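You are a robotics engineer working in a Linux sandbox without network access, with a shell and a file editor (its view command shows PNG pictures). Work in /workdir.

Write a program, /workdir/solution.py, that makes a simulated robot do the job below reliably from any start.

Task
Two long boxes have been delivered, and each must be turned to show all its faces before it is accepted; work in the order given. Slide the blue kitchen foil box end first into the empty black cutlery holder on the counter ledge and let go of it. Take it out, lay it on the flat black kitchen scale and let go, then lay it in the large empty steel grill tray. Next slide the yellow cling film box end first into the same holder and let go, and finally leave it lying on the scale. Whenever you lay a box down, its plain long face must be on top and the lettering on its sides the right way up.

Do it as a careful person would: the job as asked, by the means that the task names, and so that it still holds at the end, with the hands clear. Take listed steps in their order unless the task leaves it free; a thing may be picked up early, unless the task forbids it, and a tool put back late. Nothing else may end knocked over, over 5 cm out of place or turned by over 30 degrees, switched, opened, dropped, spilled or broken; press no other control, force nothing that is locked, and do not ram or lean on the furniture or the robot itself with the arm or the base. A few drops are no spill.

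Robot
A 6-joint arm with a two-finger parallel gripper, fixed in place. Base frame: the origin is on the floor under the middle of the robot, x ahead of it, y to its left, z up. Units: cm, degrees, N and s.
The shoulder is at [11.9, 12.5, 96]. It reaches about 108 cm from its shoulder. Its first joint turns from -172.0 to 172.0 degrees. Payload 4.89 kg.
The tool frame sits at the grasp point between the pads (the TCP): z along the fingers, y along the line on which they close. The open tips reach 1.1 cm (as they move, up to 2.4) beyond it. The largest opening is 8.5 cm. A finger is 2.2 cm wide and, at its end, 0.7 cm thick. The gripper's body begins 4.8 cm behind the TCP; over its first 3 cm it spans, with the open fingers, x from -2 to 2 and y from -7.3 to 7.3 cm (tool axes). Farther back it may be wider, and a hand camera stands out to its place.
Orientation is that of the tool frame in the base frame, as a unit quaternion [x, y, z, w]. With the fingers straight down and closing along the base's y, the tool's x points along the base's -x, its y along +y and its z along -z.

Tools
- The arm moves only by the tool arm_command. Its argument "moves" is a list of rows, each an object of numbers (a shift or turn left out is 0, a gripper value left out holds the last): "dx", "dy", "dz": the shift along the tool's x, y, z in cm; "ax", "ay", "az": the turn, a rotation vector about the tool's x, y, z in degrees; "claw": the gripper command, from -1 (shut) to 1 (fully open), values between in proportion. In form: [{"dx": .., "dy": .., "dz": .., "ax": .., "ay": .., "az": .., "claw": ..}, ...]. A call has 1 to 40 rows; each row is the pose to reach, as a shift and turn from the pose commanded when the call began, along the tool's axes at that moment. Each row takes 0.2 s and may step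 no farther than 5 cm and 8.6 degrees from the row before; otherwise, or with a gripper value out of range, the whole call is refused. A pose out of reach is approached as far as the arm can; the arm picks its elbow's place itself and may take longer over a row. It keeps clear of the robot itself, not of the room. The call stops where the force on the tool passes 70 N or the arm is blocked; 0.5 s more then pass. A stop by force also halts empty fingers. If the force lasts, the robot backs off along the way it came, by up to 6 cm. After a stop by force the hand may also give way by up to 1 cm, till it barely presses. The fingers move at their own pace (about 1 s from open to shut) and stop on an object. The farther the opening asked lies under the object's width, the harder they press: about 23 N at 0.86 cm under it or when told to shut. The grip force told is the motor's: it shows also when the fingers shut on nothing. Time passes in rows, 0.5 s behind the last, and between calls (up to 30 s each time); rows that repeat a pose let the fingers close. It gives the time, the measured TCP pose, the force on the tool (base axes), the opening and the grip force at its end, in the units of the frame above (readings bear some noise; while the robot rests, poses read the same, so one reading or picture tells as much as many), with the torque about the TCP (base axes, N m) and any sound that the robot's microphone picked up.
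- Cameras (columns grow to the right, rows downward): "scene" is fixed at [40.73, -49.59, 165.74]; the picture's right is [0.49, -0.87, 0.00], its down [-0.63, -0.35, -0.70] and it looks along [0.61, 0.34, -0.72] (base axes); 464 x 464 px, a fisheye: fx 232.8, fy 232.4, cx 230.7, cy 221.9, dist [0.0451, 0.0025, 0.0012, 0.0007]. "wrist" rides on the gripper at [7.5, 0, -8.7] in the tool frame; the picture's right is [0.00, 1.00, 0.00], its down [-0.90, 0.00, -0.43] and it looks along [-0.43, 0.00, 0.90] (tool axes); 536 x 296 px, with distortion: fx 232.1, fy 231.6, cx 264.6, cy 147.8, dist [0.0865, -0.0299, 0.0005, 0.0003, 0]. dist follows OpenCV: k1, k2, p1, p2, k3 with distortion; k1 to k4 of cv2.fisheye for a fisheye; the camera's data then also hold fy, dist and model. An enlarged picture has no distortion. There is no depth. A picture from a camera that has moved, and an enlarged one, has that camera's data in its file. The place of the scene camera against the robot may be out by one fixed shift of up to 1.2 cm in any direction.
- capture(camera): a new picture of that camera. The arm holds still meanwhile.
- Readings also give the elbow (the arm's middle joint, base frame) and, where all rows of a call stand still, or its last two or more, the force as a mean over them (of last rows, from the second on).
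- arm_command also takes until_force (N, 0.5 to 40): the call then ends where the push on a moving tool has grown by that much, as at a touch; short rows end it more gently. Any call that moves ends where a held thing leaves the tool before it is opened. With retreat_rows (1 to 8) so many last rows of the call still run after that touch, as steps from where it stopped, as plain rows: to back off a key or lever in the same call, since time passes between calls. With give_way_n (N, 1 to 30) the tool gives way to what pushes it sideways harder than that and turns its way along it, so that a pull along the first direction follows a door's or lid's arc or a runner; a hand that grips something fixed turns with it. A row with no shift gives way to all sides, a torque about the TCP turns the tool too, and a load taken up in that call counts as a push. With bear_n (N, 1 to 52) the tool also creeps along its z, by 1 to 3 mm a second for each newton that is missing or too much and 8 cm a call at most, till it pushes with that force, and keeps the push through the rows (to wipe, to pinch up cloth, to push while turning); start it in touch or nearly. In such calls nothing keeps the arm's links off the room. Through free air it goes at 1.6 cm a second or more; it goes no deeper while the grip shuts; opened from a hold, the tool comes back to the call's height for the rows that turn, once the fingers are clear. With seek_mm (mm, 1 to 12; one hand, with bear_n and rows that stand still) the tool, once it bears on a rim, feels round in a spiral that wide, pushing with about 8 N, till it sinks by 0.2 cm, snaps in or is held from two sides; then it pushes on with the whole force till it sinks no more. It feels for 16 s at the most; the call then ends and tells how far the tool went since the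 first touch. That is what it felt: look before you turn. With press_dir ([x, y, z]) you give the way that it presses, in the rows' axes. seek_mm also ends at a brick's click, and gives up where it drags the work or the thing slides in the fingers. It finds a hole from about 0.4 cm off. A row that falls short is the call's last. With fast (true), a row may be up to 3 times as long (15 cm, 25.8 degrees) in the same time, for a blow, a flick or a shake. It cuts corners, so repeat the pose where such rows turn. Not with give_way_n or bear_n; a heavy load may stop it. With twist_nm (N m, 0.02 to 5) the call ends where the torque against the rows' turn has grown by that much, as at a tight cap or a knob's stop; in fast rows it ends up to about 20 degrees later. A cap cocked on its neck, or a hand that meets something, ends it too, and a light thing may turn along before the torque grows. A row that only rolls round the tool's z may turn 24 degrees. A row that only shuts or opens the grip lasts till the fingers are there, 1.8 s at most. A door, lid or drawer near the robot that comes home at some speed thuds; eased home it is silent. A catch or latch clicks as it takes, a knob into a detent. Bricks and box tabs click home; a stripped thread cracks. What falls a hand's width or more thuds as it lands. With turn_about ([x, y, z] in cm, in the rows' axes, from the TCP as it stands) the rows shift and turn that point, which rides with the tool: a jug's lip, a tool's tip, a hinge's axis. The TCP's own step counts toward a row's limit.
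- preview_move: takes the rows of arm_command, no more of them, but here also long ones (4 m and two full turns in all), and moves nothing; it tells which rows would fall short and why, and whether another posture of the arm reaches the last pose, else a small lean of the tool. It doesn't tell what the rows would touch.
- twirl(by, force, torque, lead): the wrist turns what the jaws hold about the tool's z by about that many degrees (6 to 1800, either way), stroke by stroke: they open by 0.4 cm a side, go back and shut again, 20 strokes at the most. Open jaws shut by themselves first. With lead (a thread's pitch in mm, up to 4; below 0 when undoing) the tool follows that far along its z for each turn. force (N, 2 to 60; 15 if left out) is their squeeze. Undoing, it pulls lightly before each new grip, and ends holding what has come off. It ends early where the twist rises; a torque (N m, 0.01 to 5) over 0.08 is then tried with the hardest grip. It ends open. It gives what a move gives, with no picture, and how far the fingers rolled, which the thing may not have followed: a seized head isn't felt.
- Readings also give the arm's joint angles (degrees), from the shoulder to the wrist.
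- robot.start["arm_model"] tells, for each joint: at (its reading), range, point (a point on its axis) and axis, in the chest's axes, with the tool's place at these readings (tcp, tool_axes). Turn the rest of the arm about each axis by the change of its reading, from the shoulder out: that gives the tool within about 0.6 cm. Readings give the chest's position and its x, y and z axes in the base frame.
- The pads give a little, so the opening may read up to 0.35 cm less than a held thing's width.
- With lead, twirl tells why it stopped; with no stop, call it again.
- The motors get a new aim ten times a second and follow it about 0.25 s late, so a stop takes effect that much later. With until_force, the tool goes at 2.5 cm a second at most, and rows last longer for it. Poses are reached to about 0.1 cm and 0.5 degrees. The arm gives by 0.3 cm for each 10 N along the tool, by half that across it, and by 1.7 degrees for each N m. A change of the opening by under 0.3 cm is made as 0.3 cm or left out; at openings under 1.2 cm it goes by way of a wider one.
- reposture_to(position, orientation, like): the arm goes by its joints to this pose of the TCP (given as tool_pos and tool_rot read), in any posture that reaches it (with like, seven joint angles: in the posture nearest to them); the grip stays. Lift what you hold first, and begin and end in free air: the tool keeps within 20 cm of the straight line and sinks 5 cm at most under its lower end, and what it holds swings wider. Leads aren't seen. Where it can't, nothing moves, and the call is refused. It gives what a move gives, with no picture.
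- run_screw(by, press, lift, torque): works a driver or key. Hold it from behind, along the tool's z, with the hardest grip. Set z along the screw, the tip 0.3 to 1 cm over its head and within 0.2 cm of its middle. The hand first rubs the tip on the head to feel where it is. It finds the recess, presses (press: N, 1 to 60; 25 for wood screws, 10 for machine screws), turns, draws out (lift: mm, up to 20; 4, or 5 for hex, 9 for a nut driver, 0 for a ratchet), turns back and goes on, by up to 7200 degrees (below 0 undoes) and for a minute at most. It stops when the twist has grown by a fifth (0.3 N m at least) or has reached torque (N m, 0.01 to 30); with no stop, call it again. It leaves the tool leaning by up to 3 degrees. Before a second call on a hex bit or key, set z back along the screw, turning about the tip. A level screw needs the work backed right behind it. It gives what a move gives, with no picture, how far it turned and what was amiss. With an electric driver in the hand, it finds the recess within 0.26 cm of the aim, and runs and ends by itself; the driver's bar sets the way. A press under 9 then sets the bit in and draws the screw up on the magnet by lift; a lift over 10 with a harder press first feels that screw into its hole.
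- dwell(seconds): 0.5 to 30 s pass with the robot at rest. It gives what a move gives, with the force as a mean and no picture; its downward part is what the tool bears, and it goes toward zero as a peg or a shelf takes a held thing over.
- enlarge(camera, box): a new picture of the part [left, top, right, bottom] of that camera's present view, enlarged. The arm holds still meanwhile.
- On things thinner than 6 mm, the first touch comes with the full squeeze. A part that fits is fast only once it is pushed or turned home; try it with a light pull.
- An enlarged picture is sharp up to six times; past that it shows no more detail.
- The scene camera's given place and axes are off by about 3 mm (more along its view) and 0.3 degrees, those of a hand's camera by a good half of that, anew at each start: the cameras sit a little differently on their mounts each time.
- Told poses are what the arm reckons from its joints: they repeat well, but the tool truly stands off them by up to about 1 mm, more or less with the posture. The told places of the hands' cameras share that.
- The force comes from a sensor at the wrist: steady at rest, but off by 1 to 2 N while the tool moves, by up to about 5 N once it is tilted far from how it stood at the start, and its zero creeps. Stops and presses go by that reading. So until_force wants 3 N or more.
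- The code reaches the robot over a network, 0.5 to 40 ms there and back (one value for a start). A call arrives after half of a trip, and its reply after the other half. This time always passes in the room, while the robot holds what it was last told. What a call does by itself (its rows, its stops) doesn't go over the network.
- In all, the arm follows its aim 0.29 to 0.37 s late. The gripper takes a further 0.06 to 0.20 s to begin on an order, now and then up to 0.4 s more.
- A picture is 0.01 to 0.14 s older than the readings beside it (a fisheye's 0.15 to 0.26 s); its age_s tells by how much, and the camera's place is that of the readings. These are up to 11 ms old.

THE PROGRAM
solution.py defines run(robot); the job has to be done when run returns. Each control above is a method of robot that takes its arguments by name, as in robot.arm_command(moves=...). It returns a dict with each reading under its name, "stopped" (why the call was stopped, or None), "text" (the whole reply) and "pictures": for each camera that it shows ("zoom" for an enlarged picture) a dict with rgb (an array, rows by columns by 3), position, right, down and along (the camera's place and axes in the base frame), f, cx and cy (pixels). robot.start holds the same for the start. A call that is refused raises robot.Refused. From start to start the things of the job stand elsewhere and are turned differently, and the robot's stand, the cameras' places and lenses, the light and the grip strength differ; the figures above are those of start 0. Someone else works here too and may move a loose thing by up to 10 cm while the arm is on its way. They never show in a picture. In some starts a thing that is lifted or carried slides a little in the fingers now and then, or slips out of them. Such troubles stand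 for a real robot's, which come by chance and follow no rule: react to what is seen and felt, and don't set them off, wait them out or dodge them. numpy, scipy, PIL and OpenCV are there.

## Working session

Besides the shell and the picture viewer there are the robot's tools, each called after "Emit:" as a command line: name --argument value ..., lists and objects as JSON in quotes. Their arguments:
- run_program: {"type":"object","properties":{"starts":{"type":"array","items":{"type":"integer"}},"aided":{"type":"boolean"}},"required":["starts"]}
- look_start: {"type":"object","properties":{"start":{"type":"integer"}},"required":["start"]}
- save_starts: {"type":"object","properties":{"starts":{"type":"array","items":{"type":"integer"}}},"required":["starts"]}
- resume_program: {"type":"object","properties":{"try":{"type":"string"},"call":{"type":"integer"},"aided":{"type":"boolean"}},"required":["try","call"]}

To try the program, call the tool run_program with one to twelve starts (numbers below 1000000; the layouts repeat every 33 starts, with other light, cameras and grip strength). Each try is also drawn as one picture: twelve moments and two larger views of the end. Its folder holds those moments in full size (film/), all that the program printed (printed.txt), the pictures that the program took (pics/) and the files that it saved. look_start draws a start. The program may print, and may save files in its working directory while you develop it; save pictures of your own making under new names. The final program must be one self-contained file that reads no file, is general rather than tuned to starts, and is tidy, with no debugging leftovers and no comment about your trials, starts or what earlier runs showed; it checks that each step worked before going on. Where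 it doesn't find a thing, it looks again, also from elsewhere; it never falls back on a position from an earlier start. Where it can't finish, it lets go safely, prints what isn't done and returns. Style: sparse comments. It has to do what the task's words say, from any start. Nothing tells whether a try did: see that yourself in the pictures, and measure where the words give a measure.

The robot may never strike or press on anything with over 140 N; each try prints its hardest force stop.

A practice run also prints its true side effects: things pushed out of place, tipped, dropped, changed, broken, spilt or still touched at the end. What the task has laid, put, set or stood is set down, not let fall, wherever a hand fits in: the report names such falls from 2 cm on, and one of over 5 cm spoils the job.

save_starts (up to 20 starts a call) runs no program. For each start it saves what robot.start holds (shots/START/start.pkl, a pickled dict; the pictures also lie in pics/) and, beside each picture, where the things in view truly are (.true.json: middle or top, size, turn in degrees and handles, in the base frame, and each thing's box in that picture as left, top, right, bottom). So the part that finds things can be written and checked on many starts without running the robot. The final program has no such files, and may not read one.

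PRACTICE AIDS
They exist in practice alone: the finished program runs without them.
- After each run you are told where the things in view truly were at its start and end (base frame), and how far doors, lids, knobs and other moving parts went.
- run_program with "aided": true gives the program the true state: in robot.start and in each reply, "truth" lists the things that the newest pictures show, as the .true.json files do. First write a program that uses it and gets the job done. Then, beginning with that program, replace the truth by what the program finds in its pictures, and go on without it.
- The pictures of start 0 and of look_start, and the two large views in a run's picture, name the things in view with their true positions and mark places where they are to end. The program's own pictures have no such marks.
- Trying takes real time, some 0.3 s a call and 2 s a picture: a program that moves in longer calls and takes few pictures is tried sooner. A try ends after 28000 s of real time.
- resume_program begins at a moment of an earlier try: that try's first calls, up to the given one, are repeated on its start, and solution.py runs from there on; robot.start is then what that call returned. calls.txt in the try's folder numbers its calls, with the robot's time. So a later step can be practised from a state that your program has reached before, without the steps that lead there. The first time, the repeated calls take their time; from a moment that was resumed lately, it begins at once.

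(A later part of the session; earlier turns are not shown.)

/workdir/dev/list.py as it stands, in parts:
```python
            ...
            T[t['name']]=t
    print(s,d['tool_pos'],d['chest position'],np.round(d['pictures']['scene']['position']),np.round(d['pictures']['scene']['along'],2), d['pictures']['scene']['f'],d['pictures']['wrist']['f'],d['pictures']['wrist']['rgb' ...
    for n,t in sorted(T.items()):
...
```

View /workdir/dev/sheet_wrist_0.png

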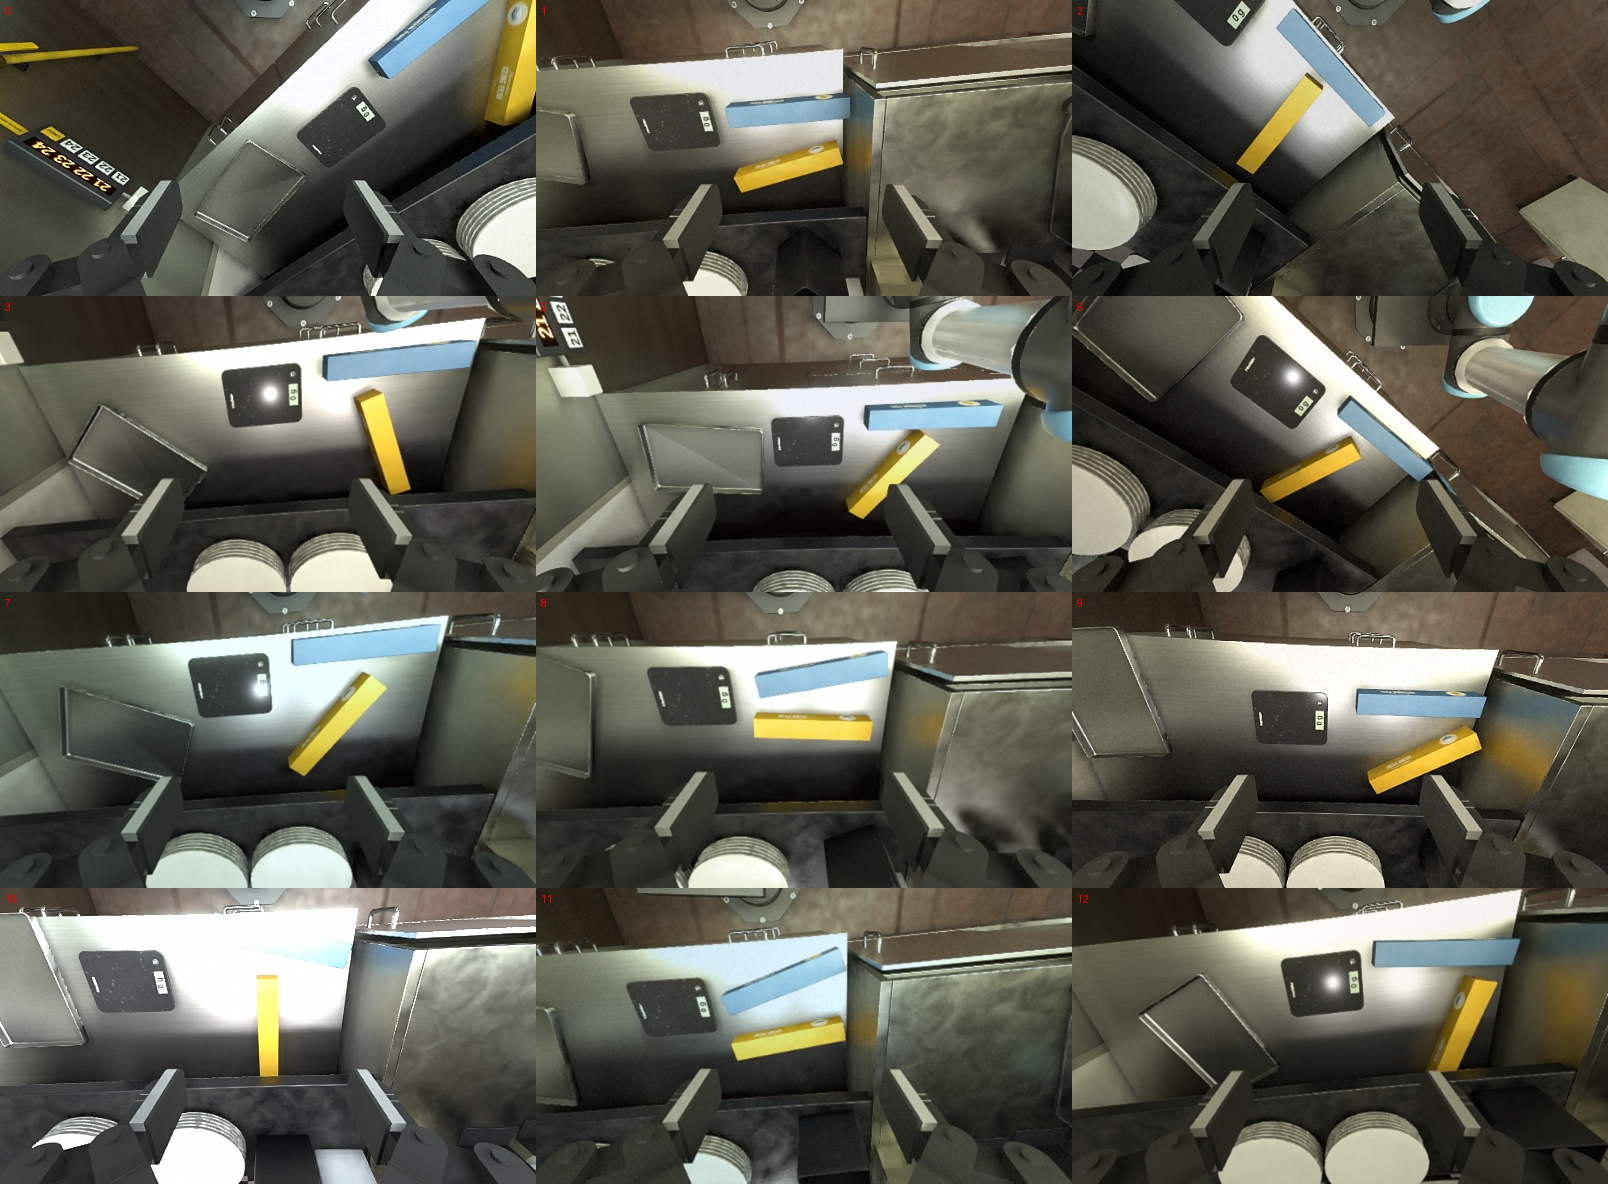

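View /workdir/dev/sheet_wrist_12.png

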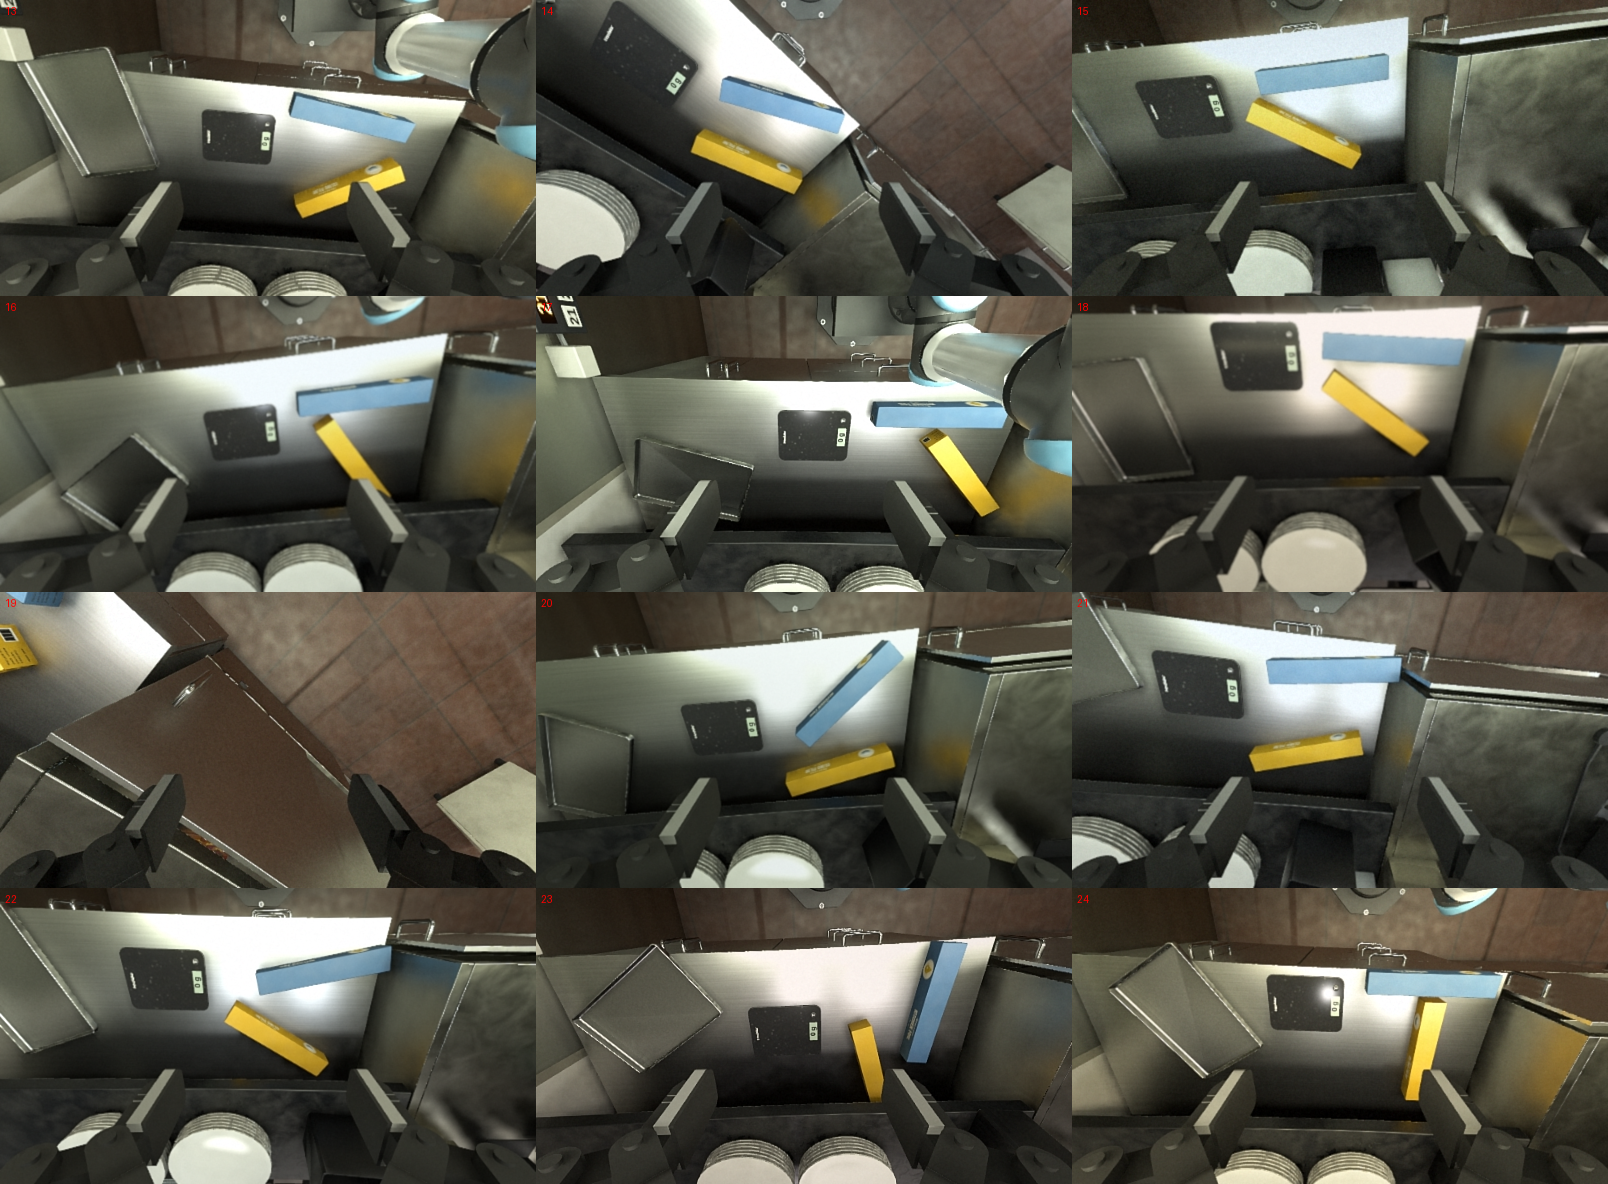

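View /workdir/dev/sheet_scene_0.png

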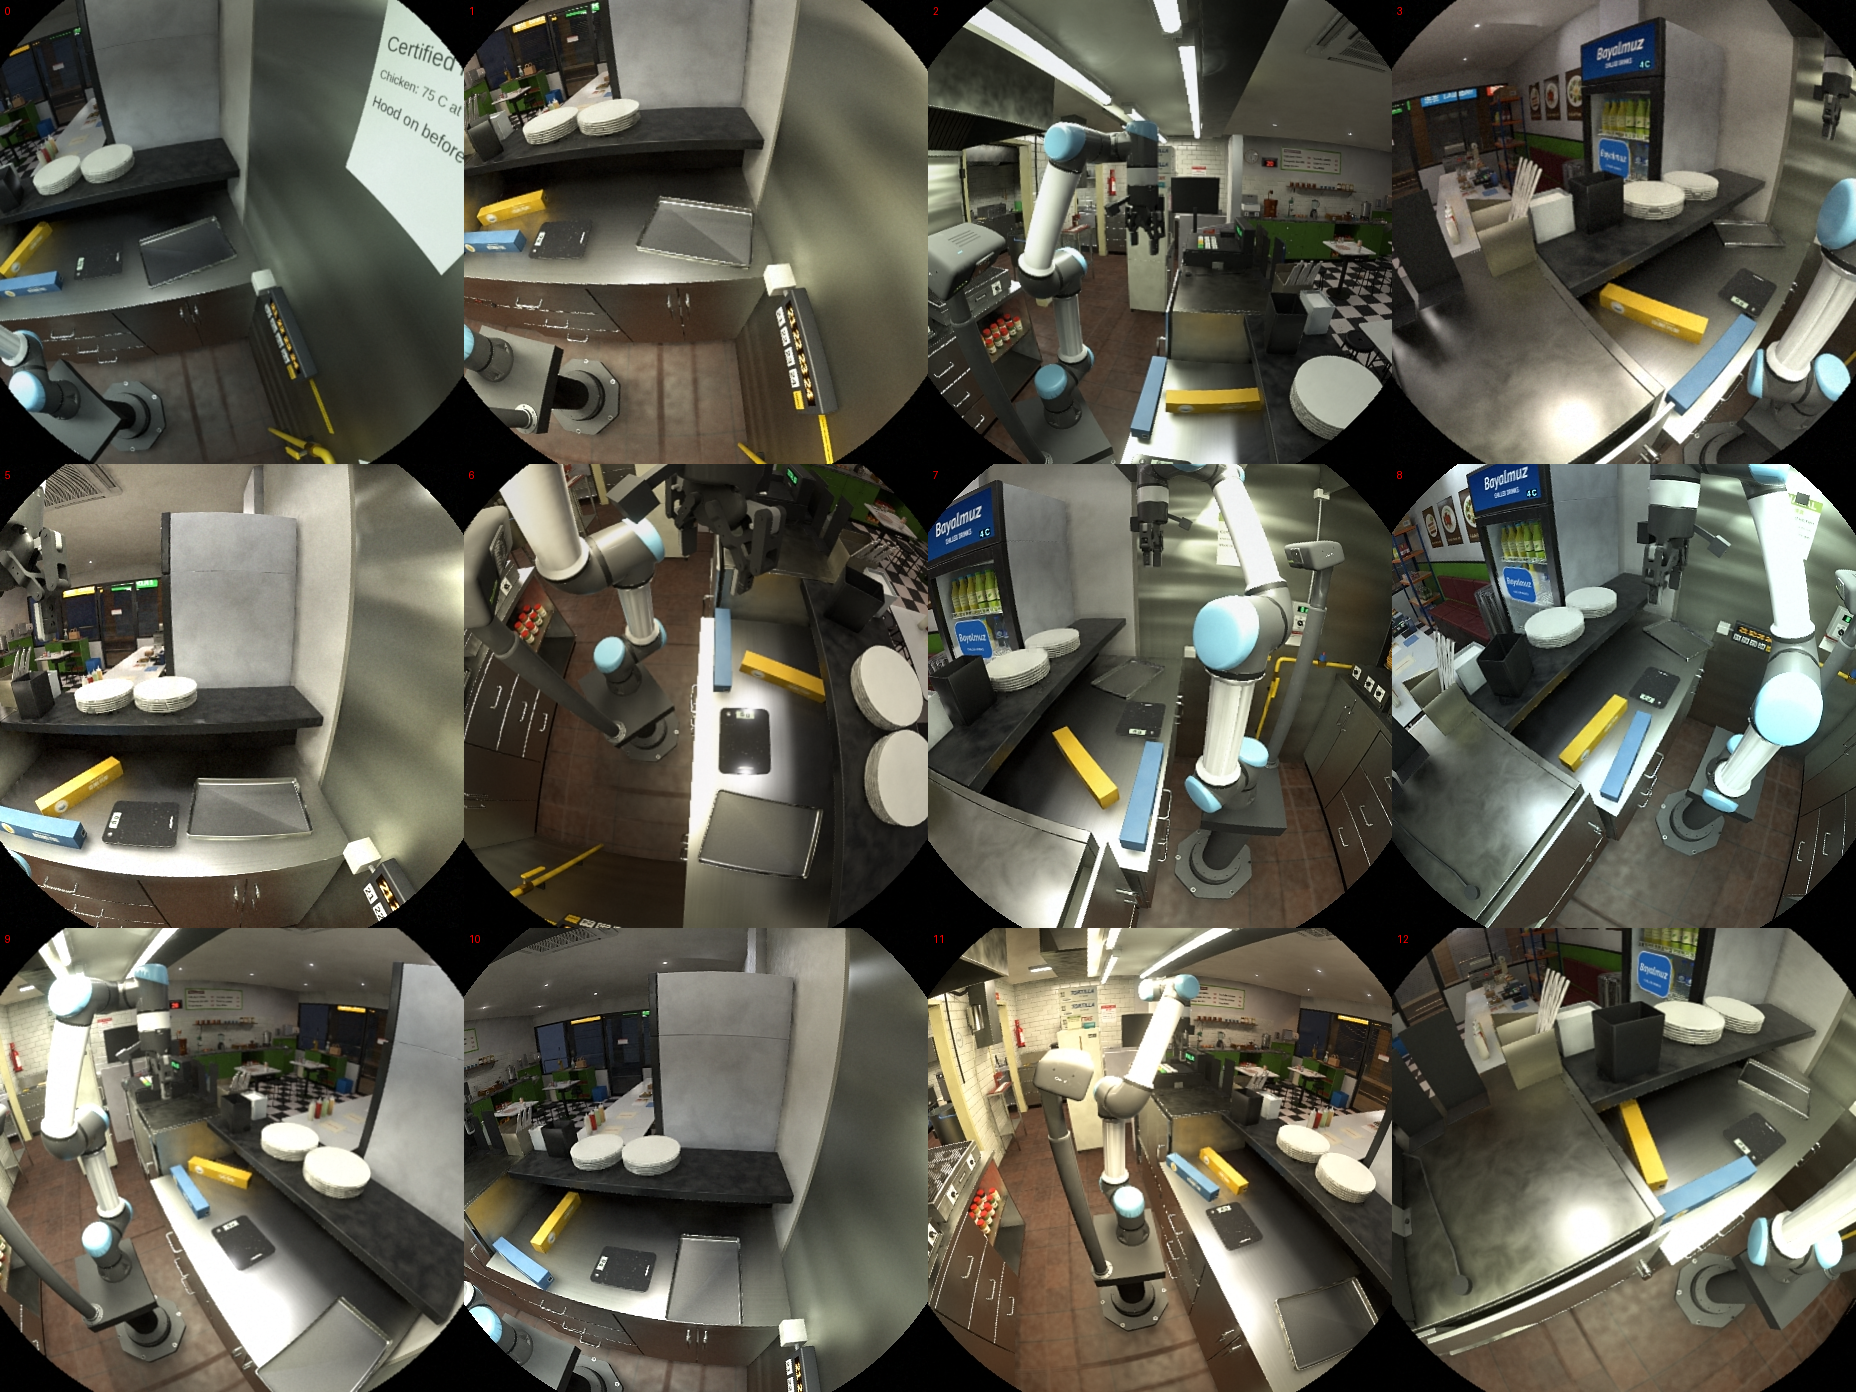

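View /workdir/dev/sheet_scene_12.png

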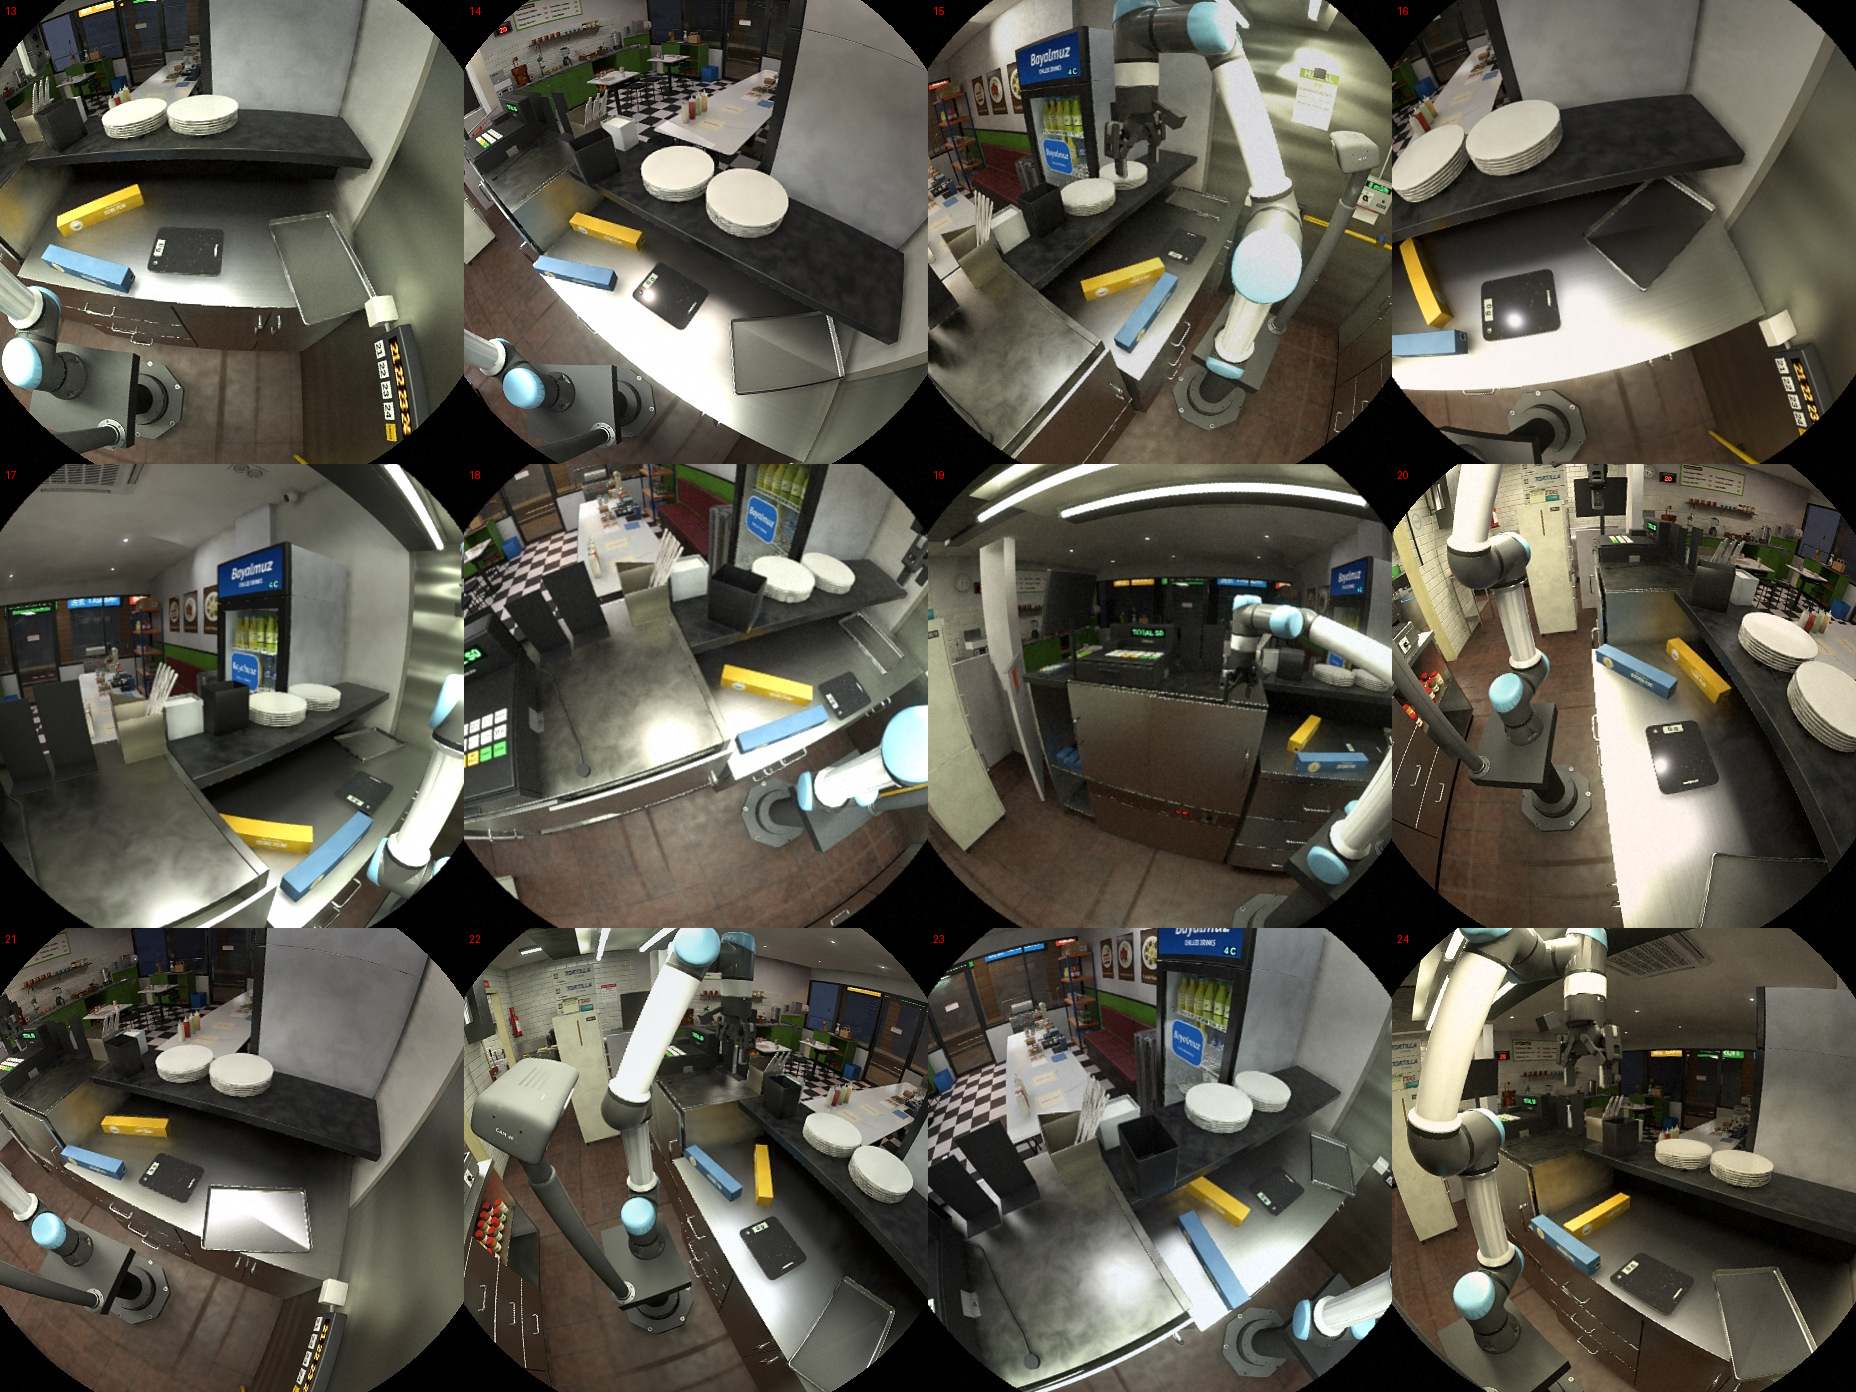

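```bash
cd /workdir; cat > dev/common.py <<'E'
import json,pickle,os,numpy as np,cv2
from PIL import Image,ImageDraw
S=[s for s in range(33) if os.path.exists(f'/workdir/shots/{s}/start.pkl')]
def load(s):
    d=pickle.load(open(f'/workdir/shots/{s}/start.pkl','rb'))
    T={}
    for c in('scene','wrist'):
        for t in json.load(open(f'/workdir/shots/{s}/pics/000_{c}.true.json'))['things']:
            T[t['name']]=t
    return d,T
def project(cam,P):
    P=np.asarray(P,float)
    R=np.array([cam['right'],cam['down'],cam['along']],float)
    q=(P-np.asarray(cam['position']))@R.T
    fx=cam['f'];fy=cam.get('fy',fx);k=cam.get('dist',[0]*5)
    if cam.get('model')=='fisheye':
        r=np.hypot(q[...,0],q[...,1])+1e-9;t=np.arctan2(r,q[...,2])
        td=t*(1+k[0]*t**2+k[1]*t**4+k[2]*t**6+k[3]*t**8)
        u=q[...,0]/r*td;v=q[...,1]/r*td
    else:
        z=np.maximum(q[...,2],1e-3);x=q[...,0]/z;y=q[...,1]/z;r2=np.minimum(x*x+y*y,2.2)
        g=1+k[0]*r2+k[1]*r2**2+k[4]*r2**3
        u=x*g+2*k[2]*x*y+k[3]*(r2+2*x*x);v=y*g+k[2]*(r2+2*y*y)+2*k[3]*x*y
    return np.stack([fx*u+cam['cx'],fy*v+cam['cy']],-1)
def rot(a):
    a=np.radians(a);return np.array([[np.cos(a),-np.sin(a)],[np.sin(a),np.cos(a)]])
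E
cat > dev/room.py <<'E'
from common import *
ims=[]
for s in S:
    d,T=load(s)
    sc=T['kitchen scale pan'];o=np.array(sc['top'][:2]);a=sc['yaw']+180
    f=lambda p:np.round((np.array(p[:2])-o)@rot(a),1)
    w=lambda y:int((y-a+90)%180-90)
    print(s,'robot',f([0,0]),int((-a+180)%360-180),*[f"{n[:5]} {f(T[n]['centre'])} {w(T[n]['yaw'])}" for n in('kitchen foil box','cling film box','cutlery holder','grill tray')])
    if s in(1,5,9,13,16,17):
      for z in (90,115):
        X,Y=np.meshgrid(np.arange(60,-30,-.25),np.arange(80,-80,-.25),indexing='ij')
        P=np.stack([X,Y],-1)@rot(a).T+o
        uv=project(d['pictures']['wrist'],np.dstack([P,np.full(X.shape,z)])).astype(np.float32)
        im=cv2.remap(d['pictures']['wrist']['rgb'],uv[...,0],uv[...,1],cv2.INTER_LINEAR)
        im=((im/255.)**.6*255).astype(np.uint8)
        for g in range(-20,60,10): cv2.putText(im,str(g),(0,(60-g)*4),0,.3,(255,0,0)); im[(60-g)*4,::6]=(255,0,0)
        for g in range(-70,80,10): cv2.putText(im,str(g),((80-g)*4,10),0,.3,(255,0,0)); im[::6,(80-g)*4]=(255,0,0)
        ims.append(im)
Image.fromarray(np.vstack([np.hstack(ims[i:i+2]) for i in range(0,8,2)])).save('room.png')
E
cd dev; python3 room.py
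```

```text
0 robot [-56.7  25.4] -44 kitch [-7.8 35.9] -90 cling [13.9 44.9] -32 cutle [23.6 41. ] 16 grill [ -2.3 -35.5] -79
1 robot [-48.1  23.7] -5 kitch [-1.7 35. ] -90 cling [16.7 32.9] -77 cutle [28.7 38.1] 41 grill [  1.7 -46.7] 75
2 robot [-45.3  21.6] 46 kitch [-7.8 35.9] -90 cling [14.6 35. ] 5 cutle [33.2 42.9] 84 grill [ 17.1 -28.1] 17
3 robot [-39.8  27. ] -6 kitch [-6.1 35.7] 89 cling [18.2 36.2] 20 cutle [42.4 37.1] -90 grill [ 18.3 -39.9] 45
5 robot [-48.7  29.9] -2 kitch [-8.1 35.8] -90 cling [12.1 27.3] -36 cutle [28.2 49.4] 8 grill [  5.4 -30.8] 85
6 robot [-51.6  22.8] 40 kitch [-7.9 35.8] -90 cling [15.7 24.8] -20 cutle [30.1 37.6] -23 grill [  6.5 -29.2] -12
7 robot [-42.9  25.3] -5 kitch [-7.7 35.9] -90 cling [14.2 29.8] -40 cutle [43.4 37. ] -90 grill [ 13.6 -32.4] 67
8 robot [-47.3  22.2] -2 kitch [-5.8 37.5] -82 cling [ 9.1 35.3] 87 cutle [33.  44.7] -66 grill [  4.8 -41. ] -23
9 robot [-55.9  21.2] 2 kitch [-6.6 38. ] -90 cling [12.3 42.6] -58 cutle [23.3 44.3] 86 grill [ -3.6 -49.3] 5
10 robot [-45.5  36.2] -2 kitch [-9.8 44.3] 76 cling [15.8 40.2] -1 cutle [39. 43.] -90 grill [  0.7 -28.2] 1
11 robot [-44.7  19.3] -5 kitch [-5.7 34.6] -73 cling [11.7 34.5] -83 cutle [26.4 43.8] -85 grill [ 11.8 -48.3] -14
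12 robot [-44.1  19.5] -7 kitch [-4.8 32.8] 83 cling [19.6 39.2] -16 cutle [26.9 39.2] -90 grill [ 13.8 -34.5] 23
13 robot [-48.7  36. ] 5 kitch [-10.2  33.4] 81 cling [14.2 38.1] -58 cutle [29.1 51. ] -26 grill [ -2.2 -38.8] 13
14 robot [-58.2  11.3] 42 kitch [-15.5  36. ] -64 cling [ 5.8 40. ] -75 cutle [15.5 44. ] -17 grill [  3.2 -41. ] -56
15 robot [-43.5  32.3] -6 kitch [-6.  41.9] -89 cling [10.8 34.9] 56 cutle [38.9 44.5] -90 grill [ 10.1 -40. ] 1
16 robot [-51.6  33. ] -7 kitch [-7.9 35.8] -90 cling [12.9 34.9] 32 cutle [35.  37.2] -90 grill [ 15.2 -40.4] -59
17 robot [-44.5  28.7] 1 kitch [-8.2 35.8] -90 cling [11.6 48.5] 43 cutle [38.8 40.5] -90 grill [ 17.6 -37.9] 73
18 robot [-37.6  24. ] -1 kitch [-1.9 35.8] 86 cling [15.3 33.3] 53 cutle [31.8 42.7] 39 grill [ 18.5 -38.3] 6
19 robot [-55.7  25.9] 45 kitch [-15.4  26.3] -83 cling [ 8.2 33.1] -33 cutle [25.8 43.6] 75 grill [  7.8 -37. ] 67
20 robot [-56.8  25.8] -5 kitch [-7.2 38. ] -47 cling [16.9 36. ] -75 cutle [22.1 45.9] -31 grill [ 11.8 -44.3] -24
21 robot [-48.3  25.9] 6 kitch [-9.  38.1] -83 cling [16.1 32.3] -74 cutle [28.7 38.9] 76 grill [ -3.3 -34.3] -71
22 robot [-46.2  27.3] 1 kitch [-4.  43.8] -78 cling [16.9 33.6] 57 cutle [30.8 46.3] 86 grill [  3.1 -38.7] 20
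23 robot [-59.5  20.1] -2 kitch [-7.1 43. ] -5 cling [14.  28.8] 16 cutle [17.1 51. ] -4 grill [ -6.7 -38.1] -56
24 robot [-49.3  27.3] 2 kitch [-7.9 35.8] -90 cling [13.8 37.8] 0 cutle [33.  42.4] -8 grill [  5.7 -32. ] 33
25 robot [-52.4  27.5] 5 kitch [-13.8  32. ] 54 cling [10.  38.2] -70 cutle [29.4 37.3] -90 grill [ -1.6 -35.8] -32
26 robot [-39.9  30.4] 4 kitch [-7.8 35.8] -90 cling [16.1 40.4] -19 cutle [31.6 44.7] -31 grill [ 11.8 -45.2] 8
27 robot [-64.1  28.2] 1 kitch [-8.5 40.7] -53 cling [16.4 36.6] 69 cutle [20.4 42.4] 87 grill [  3.  -42.8] 6
28 robot [-41.9  28.7] -2 kitch [-7.9 35.8] -90 cling [16.8 30.9] -2 cutle [25.9 50.1] 72 grill [ 17.7 -36.7] 89
29 robot [-49.7  21.2] 6 kitch [-8.1 35.9] -90 cling [13.5 33.2] -46 cutle [25.8 52.6] -78 grill [ 15.  -33.3] 41
30 robot [-46.1  18.7] 2 kitch [-8.2 35.7] -90 cling [14.6 30.2] -6 cutle [25.4 35.2] -4 grill [ 10.8 -36.5] 18
31 robot [-39.   25.4] 5 kitch [-1.  41.7] 81 cling [16.8 37.3] -89 cutle [43.1 37.3] -90 grill [  7.6 -33.3] 61
32 robot [-46.9  38.7] 1 kitch [-10.4  35. ] -85 cling [ 8.8 35.5] -82 cutle [29.7 51.3] 72 grill [  5.5 -32.3] 30
```

View /workdir/dev/room.png

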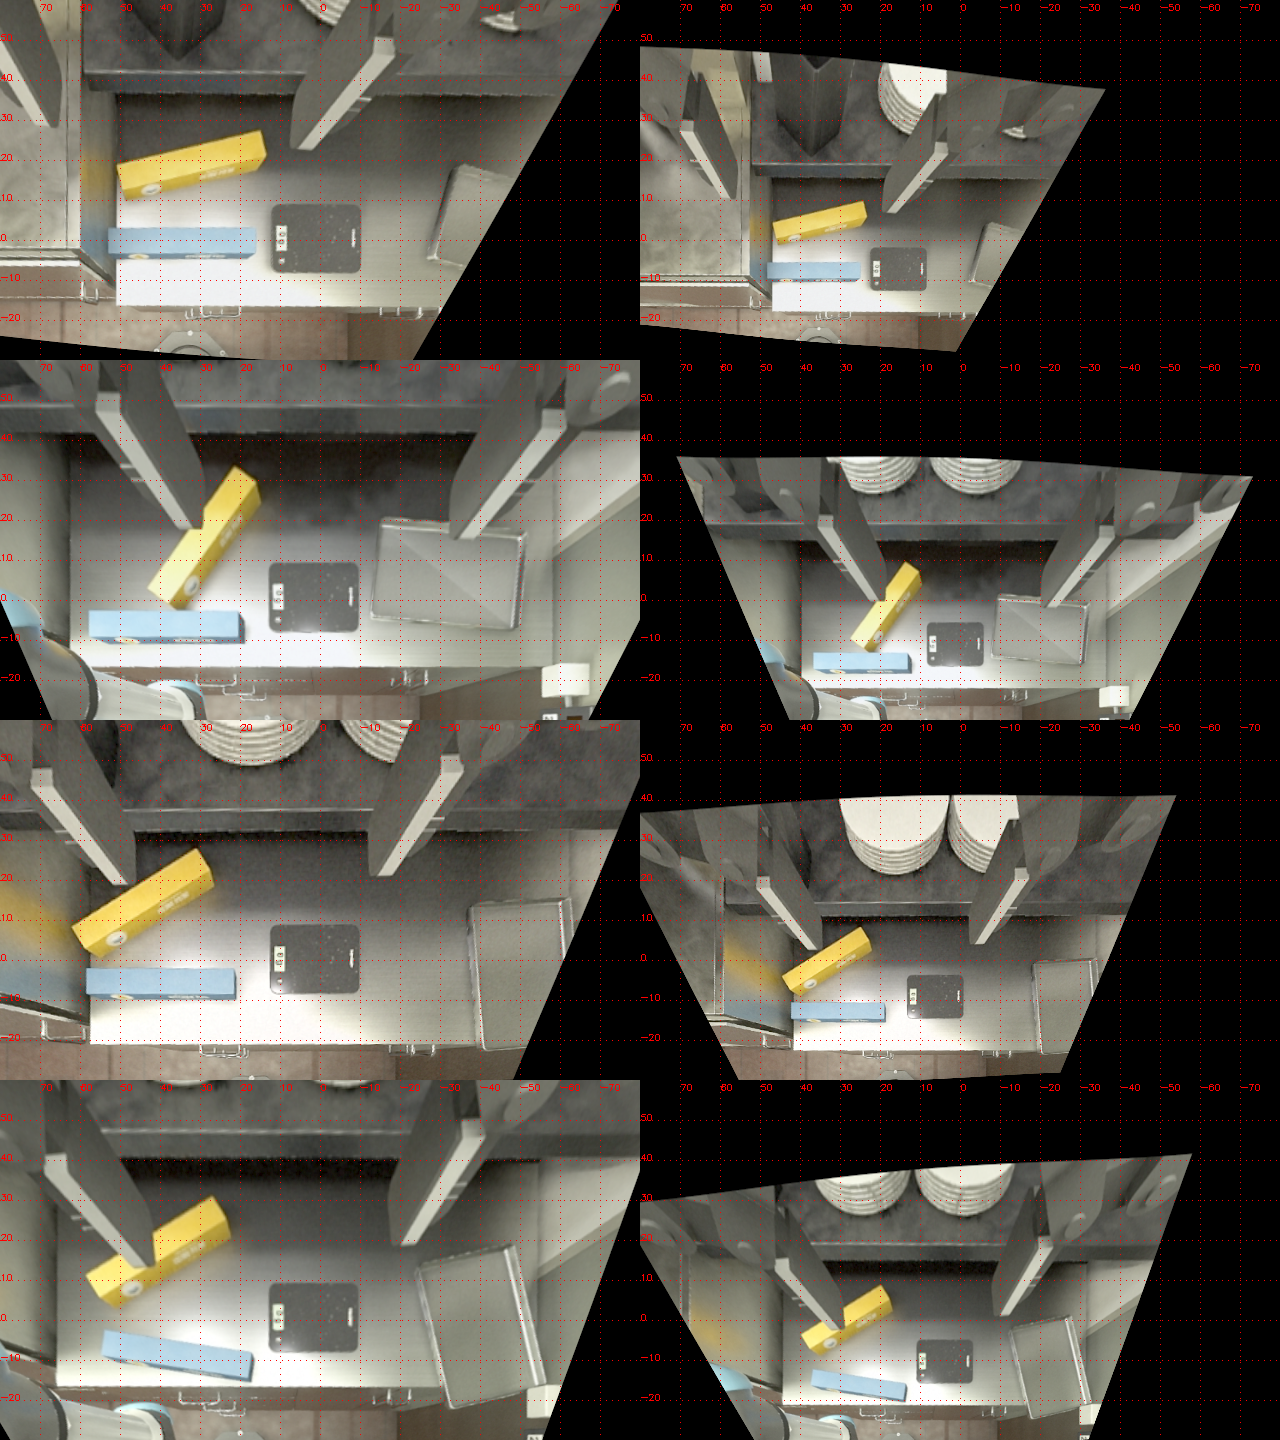

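```bash
cd /workdir; cat > dev/kin0.py <<'E'
import numpy as np, pickle, time
from scipy.spatial.transform import Rotation as Rot
def pose_of(r):
    T=np.eye(4);T[:3,:3]=Rot.from_quat(r['tool_rot']).as_matrix();T[:3,3]=r['tool_pos'];return T
def mk(p,z,x):
    z=np.array(z,float);z/=np.linalg.norm(z);x=np.array(x,float);x-=z*(x@z);x/=np.linalg.norm(x)
    T=np.eye(4);T[:3,:3]=np.c_[x,np.cross(z,x),z];T[:3,3]=p;return T
def lin(A,B,step=4.,turn=7.):
    rv=Rot.from_matrix(A[:3,:3].T@B[:3,:3]).as_rotvec()
    n=int(max(np.linalg.norm(B[:3,3]-A[:3,3])/step,np.degrees(np.linalg.norm(rv))/turn))+1
    out=[]
    for t in np.arange(1,n+1)/n:
        T=np.eye(4);T[:3,:3]=A[:3,:3]@Rot.from_rotvec(rv*t).as_matrix();T[:3,3]=A[:3,3]*(1-t)+B[:3,3]*t;out.append(T)
    return out
class Arm:
    def __init__(s,robot): s.robot=robot;s.r=robot.start
    def T(s): return pose_of(s.r)
    def rows(s,Ts,claw=None,**kw):
        for i in range(0,len(Ts),40):
            A=np.linalg.inv(s.T());rows=[]
            for T in Ts[i:i+40]:
                D=A@T;v=Rot.from_matrix(D[:3,:3]).as_rotvec(degrees=True)
                row=dict(zip(('dx','dy','dz','ax','ay','az'),map(float,[*D[:3,3],*v])))
                if claw is not None: row['claw']=claw
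                rows.append(row)
            s.r=s.robot.arm_command(moves=rows,**kw)
            if s.r['stopped']: print('STOP',s.r['stopped']);break
        return s.r
    def go(s,B,step=4.,**kw): return s.rows(lin(s.T(),B,step),**kw)
def look(p,target,xhint):
    # tool pose whose camera sits at p and looks at target
    a=np.array(target,float)-p;a/=np.linalg.norm(a)
    d=-np.array(xhint,float);d-=a*(d@a);d/=np.linalg.norm(d)
    R=np.c_[np.cross(d,a),d,a]@np.array([[0,1,0],[-.902,0,-.4316],[-.4316,0,.902]])
    T=np.eye(4);T[:3,:3]=Rot.from_matrix(R).as_matrix();T[:3,3]=p-T[:3,:3]@[7.5,0,-8.7];return T
E
cat dev/kin0.py > solution.py; cat >> solution.py <<'E'
def run(robot):
    import os,sys
    print(os.getcwd(),os.path.exists('/workdir/dev/kin0.py'),dir(robot))
    A=Arm(robot)
    T={t['name']:t for t in robot.start['truth']}
    print(robot.start['truth'])
    sc=T['kitchen scale pan'];a=np.radians(sc['yaw']+180)
    u=np.array([np.cos(a),np.sin(a),0]);v=np.array([-u[1],u[0],0]);z=np.array([0,0,1.])
    o=np.array([*sc['top'][:2],0])
    H=np.array(T['cutlery holder']['centre']);B=np.array(T['kitchen foil box']['centre'])
    pics=[]
    def snap(tag):
        t=time.time();r=robot.capture(camera='wrist');pics.append((tag,r['pictures']['wrist'],r.get('truth')));print(tag,r['tool_pos'],r['joint angles'],r['clock'],time.time()-t)
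    for tag,p,tg in [('mid',o-10*u+10*v+160*z,o+12*u+10*v+90*z),('left',o-8*u+40*v+160*z,o+22*u+40*v+100*z),('holder',H-20*u+36*z,H),('holder2',H-32*u+22*z-10*v,H),('boxes',B-15*u+125*z-B[2]*z-5*v,B+8*u),('right',o-10*u-25*v+150*z,o+10*u-35*v+90*z),('scale',o-10*u+122*z,o+90*z)]:
        if tag=='right':
            A.go(look(o-10*u+140*z,o+90*z,-u))
        t=time.time();r=A.go(look(p,tg,-u));print(r['text'],list(r['pictures']),time.time()-t) if tag=='mid' else 0
        snap(tag)
    r=robot.enlarge(camera='wrist',box=[168,48,368,248]);print(r['text'],{k:(x if k!='rgb' else x.shape) for k,x in r['pictures']['zoom'].items()})
    r=robot.enlarge(camera='wrist',box=[0,0,536,296]);print({k:(x if k!='rgb' else x.shape) for k,x in r['pictures']['zoom'].items()})
    pickle.dump(pics,open('pics.pkl','wb'))
E
```

```text
(no output)
```

Emit:
run_program --starts '[1]' --aided true

```text
start 1: the program crashed; ended at 2 s after 2 calls; force stops 0; side effects: none; picture: runs/004_start1/film.png
truly, at the start (base frame, cm): kitchen foil box middle [45.3, 15.3, 93.0], turned -85.0 degrees; cutlery holder middle [75.3, 21.1, 122.5], turned 46.0 degrees; kitchen scale pan top [50.0, -19.4, 91.8], turned -175.0 degrees; grill tray middle [55.8, -65.8, 91.2], turned -100.0 degrees; cling film box middle [63.8, 14.8, 93.0], turned 108.0 degrees
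truly, at the end (base frame, cm): kitchen foil box middle [45.3, 15.3, 93.0], turned -85.0 degrees; cutlery holder middle [75.3, 21.1, 122.5], turned 46.0 degrees; kitchen scale pan top [50.0, -19.4, 91.8], turned -175.0 degrees; grill tray middle [55.8, -65.8, 91.2], turned -100.0 degrees; cling film box middle [63.8, 14.8, 93.0], turned 108.0 degrees
/workdir/runs/004_start1 True ['Refused', '__class__', '__copy__', '__deepcopy__', '__delattr__', '__dict__', '__dir__', '__doc__', '__eq__', '__firstlineno__', '__format__', '__ge__', '__getattr__', '__getattribute__', '__getstate__', '__gt__', '__hash__', '__init__', '__init_subclass__', '__le__', '__lt__', '__module__', '__ne__', '__new__', '__reduce__', '__reduce_ex__', '__repr__', '__setattr__', '__sizeof__', '__static_attributes__', '__str__', '__subclasshook__', '__weakref__', '_answer', '_n', 'start']
[{'name': 'kitchen foil box', 'centre': [45.3, 15.3, 93.0], 'size': [34.0, 6.0, 6.0], 'yaw': -85.0, 'tilt': 0, 'foot_top_z': [90.0, 96.0]}, {'name': 'cutlery holder', 'centre': [75.3, 21.1, 122.5], 'size': [13.5, 10.0, 15.0], 'yaw': 46.0, 'tilt': 0, 'foot_top_z': [115.0, 130.0]}, {'name': 'kitchen scale pan', 'top': [50.0, -19.4, 91.8], 'size': [14.6, 14.0], 'yaw': -175.0}, {'name': 'grill tray', 'centre': [55.8, -65.8, 91.2], 'size': [36.0, 24.0, 2.5], 'yaw': -100.0, 'tilt': 0, 'foot_top_z': [90.0, 92.5]}, {'name': 'cling film box', 'centre': [63.8, 14.8, 93.0], 'size': [34.0, 6.0, 6.0], 'yaw': 108.0, 'tilt': 0, 'foot_top_z': [90.0, 96.0]}]
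clock: 1.7
tool_pos: [39.61, 4.35, 149.58]
tool_rot: [-0.021, 0.999, -0.001, -0.032]
ft_force: [0.0, 0.0, -0.7]
wrist_torque: [-0.01, 0.01, 0.01]
gripper_width: 8.52
grip_force: 0.1
joint angles: [-15.0, 13.6, 0.0, 5.6, 15.7, 91.2, -17.4]
elbow: [15.79, -1.89, 137.31]
out of reach, approached as far as the arm can: row 5 (row 5: joint 3 at its end (1 is at the shoulder); short by 3.6 cm and 1.0 degrees)
joints allow a turn about the tool's z of: [190.0, -150.0]
chest position: [0.0, 0.01, 96.0]
chest axes: [[1.0, -0.0001, 0.0001], [0.0001, 1.0, 0.0], [-0.0001, 0.0, 1.0]] [] 5.223238945007324
Traceback (most recent call last):
  File "solution.py", line 53, in run
    snap(tag)
    ~~~~^^^^^
  File "solution.py", line 48, in snap
    t=time.time();r=robot.capture(camera='wrist');pics.append((tag,r['pictures']['wrist'],r.get('truth')));print(tag,r['tool_pos'],r['joint angles'],r['clock'],time.time()-t)
                                                                                                                     ~^^^^^^^^^^^^
KeyError: 'tool_pos'
```

```bash
cd /workdir; cat >> dev/kin0.py <<'E'
LO=np.radians([-170,-95,2,-66,-170,-175]);HI=np.radians([170,112,164,273,170,175])
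BASE=np.array([6.,0,96]);L1,L2,D4,D5,D6=42.5,39.2,13.4,10.,24.2
def ik(T,flip=1):
    T=np.asarray(T);z=T[...,:3,2];x=T[...,:3,0]
    W=T[...,:3,3]-D6*z-BASE
    rho=np.hypot(W[...,0],W[...,1])
    q1=np.arctan2(W[...,1],W[...,0])-np.arcsin(np.clip(D4/rho,-1,1))
    er=np.stack([np.cos(q1),np.sin(q1),0*q1],-1);ey=np.stack([-np.sin(q1),np.cos(q1),0*q1],-1)
    n=np.cross(z,ey)*flip;sn=np.linalg.norm(n,axis=-1);n=n/sn[...,None]
    q5=np.arctan2(sn*flip,(z*ey).sum(-1))
    P=W-D5*n;r=(P*er).sum(-1);h=P[...,2]
    c=(r*r+h*h-L1**2-L2**2)/(2*L1*L2);q3=np.where(abs(c)<1,np.arccos(np.clip(c,-1,1)),np.nan)
    q2=np.arctan2(r,h)-np.arctan2(L2*np.sin(q3),L1+L2*np.cos(q3))
    q4=q2+q3+np.arctan2(n[...,2],(n*er).sum(-1))
    q4=(q4-LO[3]+.18)%(2*np.pi)+LO[3]-.18
    q6=np.arctan2((np.cross(-n,x)*z).sum(-1),(-n*x).sum(-1))
    return np.stack([q1,q2,q3,q4,q5,q6],-1)
E
cd dev; python3 -c "
from kin0 import *
from common import *
for s in (0,1,6,19,25):
    d,_=load(s);print(np.degrees(ik(pose_of(d))).round(1),d['joint angles'])
print(np.degrees(ik(pose_of({'tool_pos':[39.61, 4.35, 149.58],'tool_rot': [-0.021, 0.999, -0.001, -0.032]}))).round(1))
m=load(0)[0]['arm_model'];print(m['point'])
"
```

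```text
[-25.2   2.6  24.8  27.4  90.  -25.2] [-25.3, 2.6, 0.0, 24.8, 27.4, 90.0, -25.2]
[10.7  4.  23.2 27.2 90.  10.7] [10.7, 4.0, 0.0, 23.2, 27.2, 90.0, 10.7]
[-89.    8.5  17.4  26.   90.  -89. ] [-89.0, 8.5, 0.0, 17.5, 26.0, 90.0, -89.0]
[ 1.1 -3.8 80.9 77.  90.   1.1] [1.1, -3.8, 0.0, 80.9, 77.1, 90.0, 1.1]
[ 11.  -17.7  91.9  74.2  90.   11. ] [11.0, -17.7, 0.0, 91.9, 74.2, 90.0, 11.0]
[-15.   13.5   5.8  15.8  91.1 -17.4]
[[6.0, 0.0, 0.0], [11.89, 12.48, 0.0], [11.89, 12.48, 0.0], [8.02, -0.18, 42.46], [24.33, -7.87, 77.26], [29.74, 3.62, 77.26], [38.79, -0.65, 67.26]]
```

```bash
cd /workdir; cat dev/kin0.py > solution.py; cat >> solution.py <<'E'
def run(robot):
    A=Arm(robot)
    T={t['name']:t for t in robot.start['truth']}
    sc=T['kitchen scale pan'];a=np.radians(sc['yaw']+180)
    u=np.array([np.cos(a),np.sin(a),0]);v=np.array([-u[1],u[0],0]);z=np.array([0,0,1.])
    o=np.array([*sc['top'][:2],0])
    H=np.array(T['cutlery holder']['centre']);B=np.array(T['kitchen foil box']['centre'])
    pics=[]
    def snap(tag):
        t=time.time();r=robot.capture(camera='wrist');pics.append((tag,r['pictures']['wrist'],r.get('truth')));print(tag,A.r['tool_pos'],A.r['joint angles'],A.r['clock'],time.time()-t,r['text'])
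    for tag,p,tg in [('mid',o-10*u+10*v+152*z,o+12*u+10*v+90*z),('left',o-8*u+40*v+155*z,o+22*u+40*v+100*z),('holder',H-20*u+32*z,H),('holder2',H-32*u+22*z-10*v,H),('boxes',B-5*u+135*z-B[2]*z-10*v,B+8*u),('right',o-10*u-25*v+145*z,o+10*u-35*v+90*z),('scale',o-8*u+122*z,o+90*z)]:
        if tag=='right':
            A.go(look(o-10*u+140*z,o+90*z,-u))
        G=look(p,tg,-u)
        print(np.degrees(ik(G)).round(1))
        t=time.time();r=A.go(G);print(time.time()-t)
        A.rows([G]*2)
        snap(tag)
    t=time.time();r=robot.enlarge(camera='wrist',box=[168,48,368,248]);print(time.time()-t,r['text'],{k:(x if k!='rgb' else x.shape) for k,x in r['pictures']['zoom'].items()})
    r=robot.enlarge(camera='wrist',box=[0,0,536,296]);print({k:(x if k!='rgb' else x.shape) for k,x in r['pictures']['zoom'].items()})
    pickle.dump(pics,open('pics.pkl','wb'))
E
```

```text
(no output)
```

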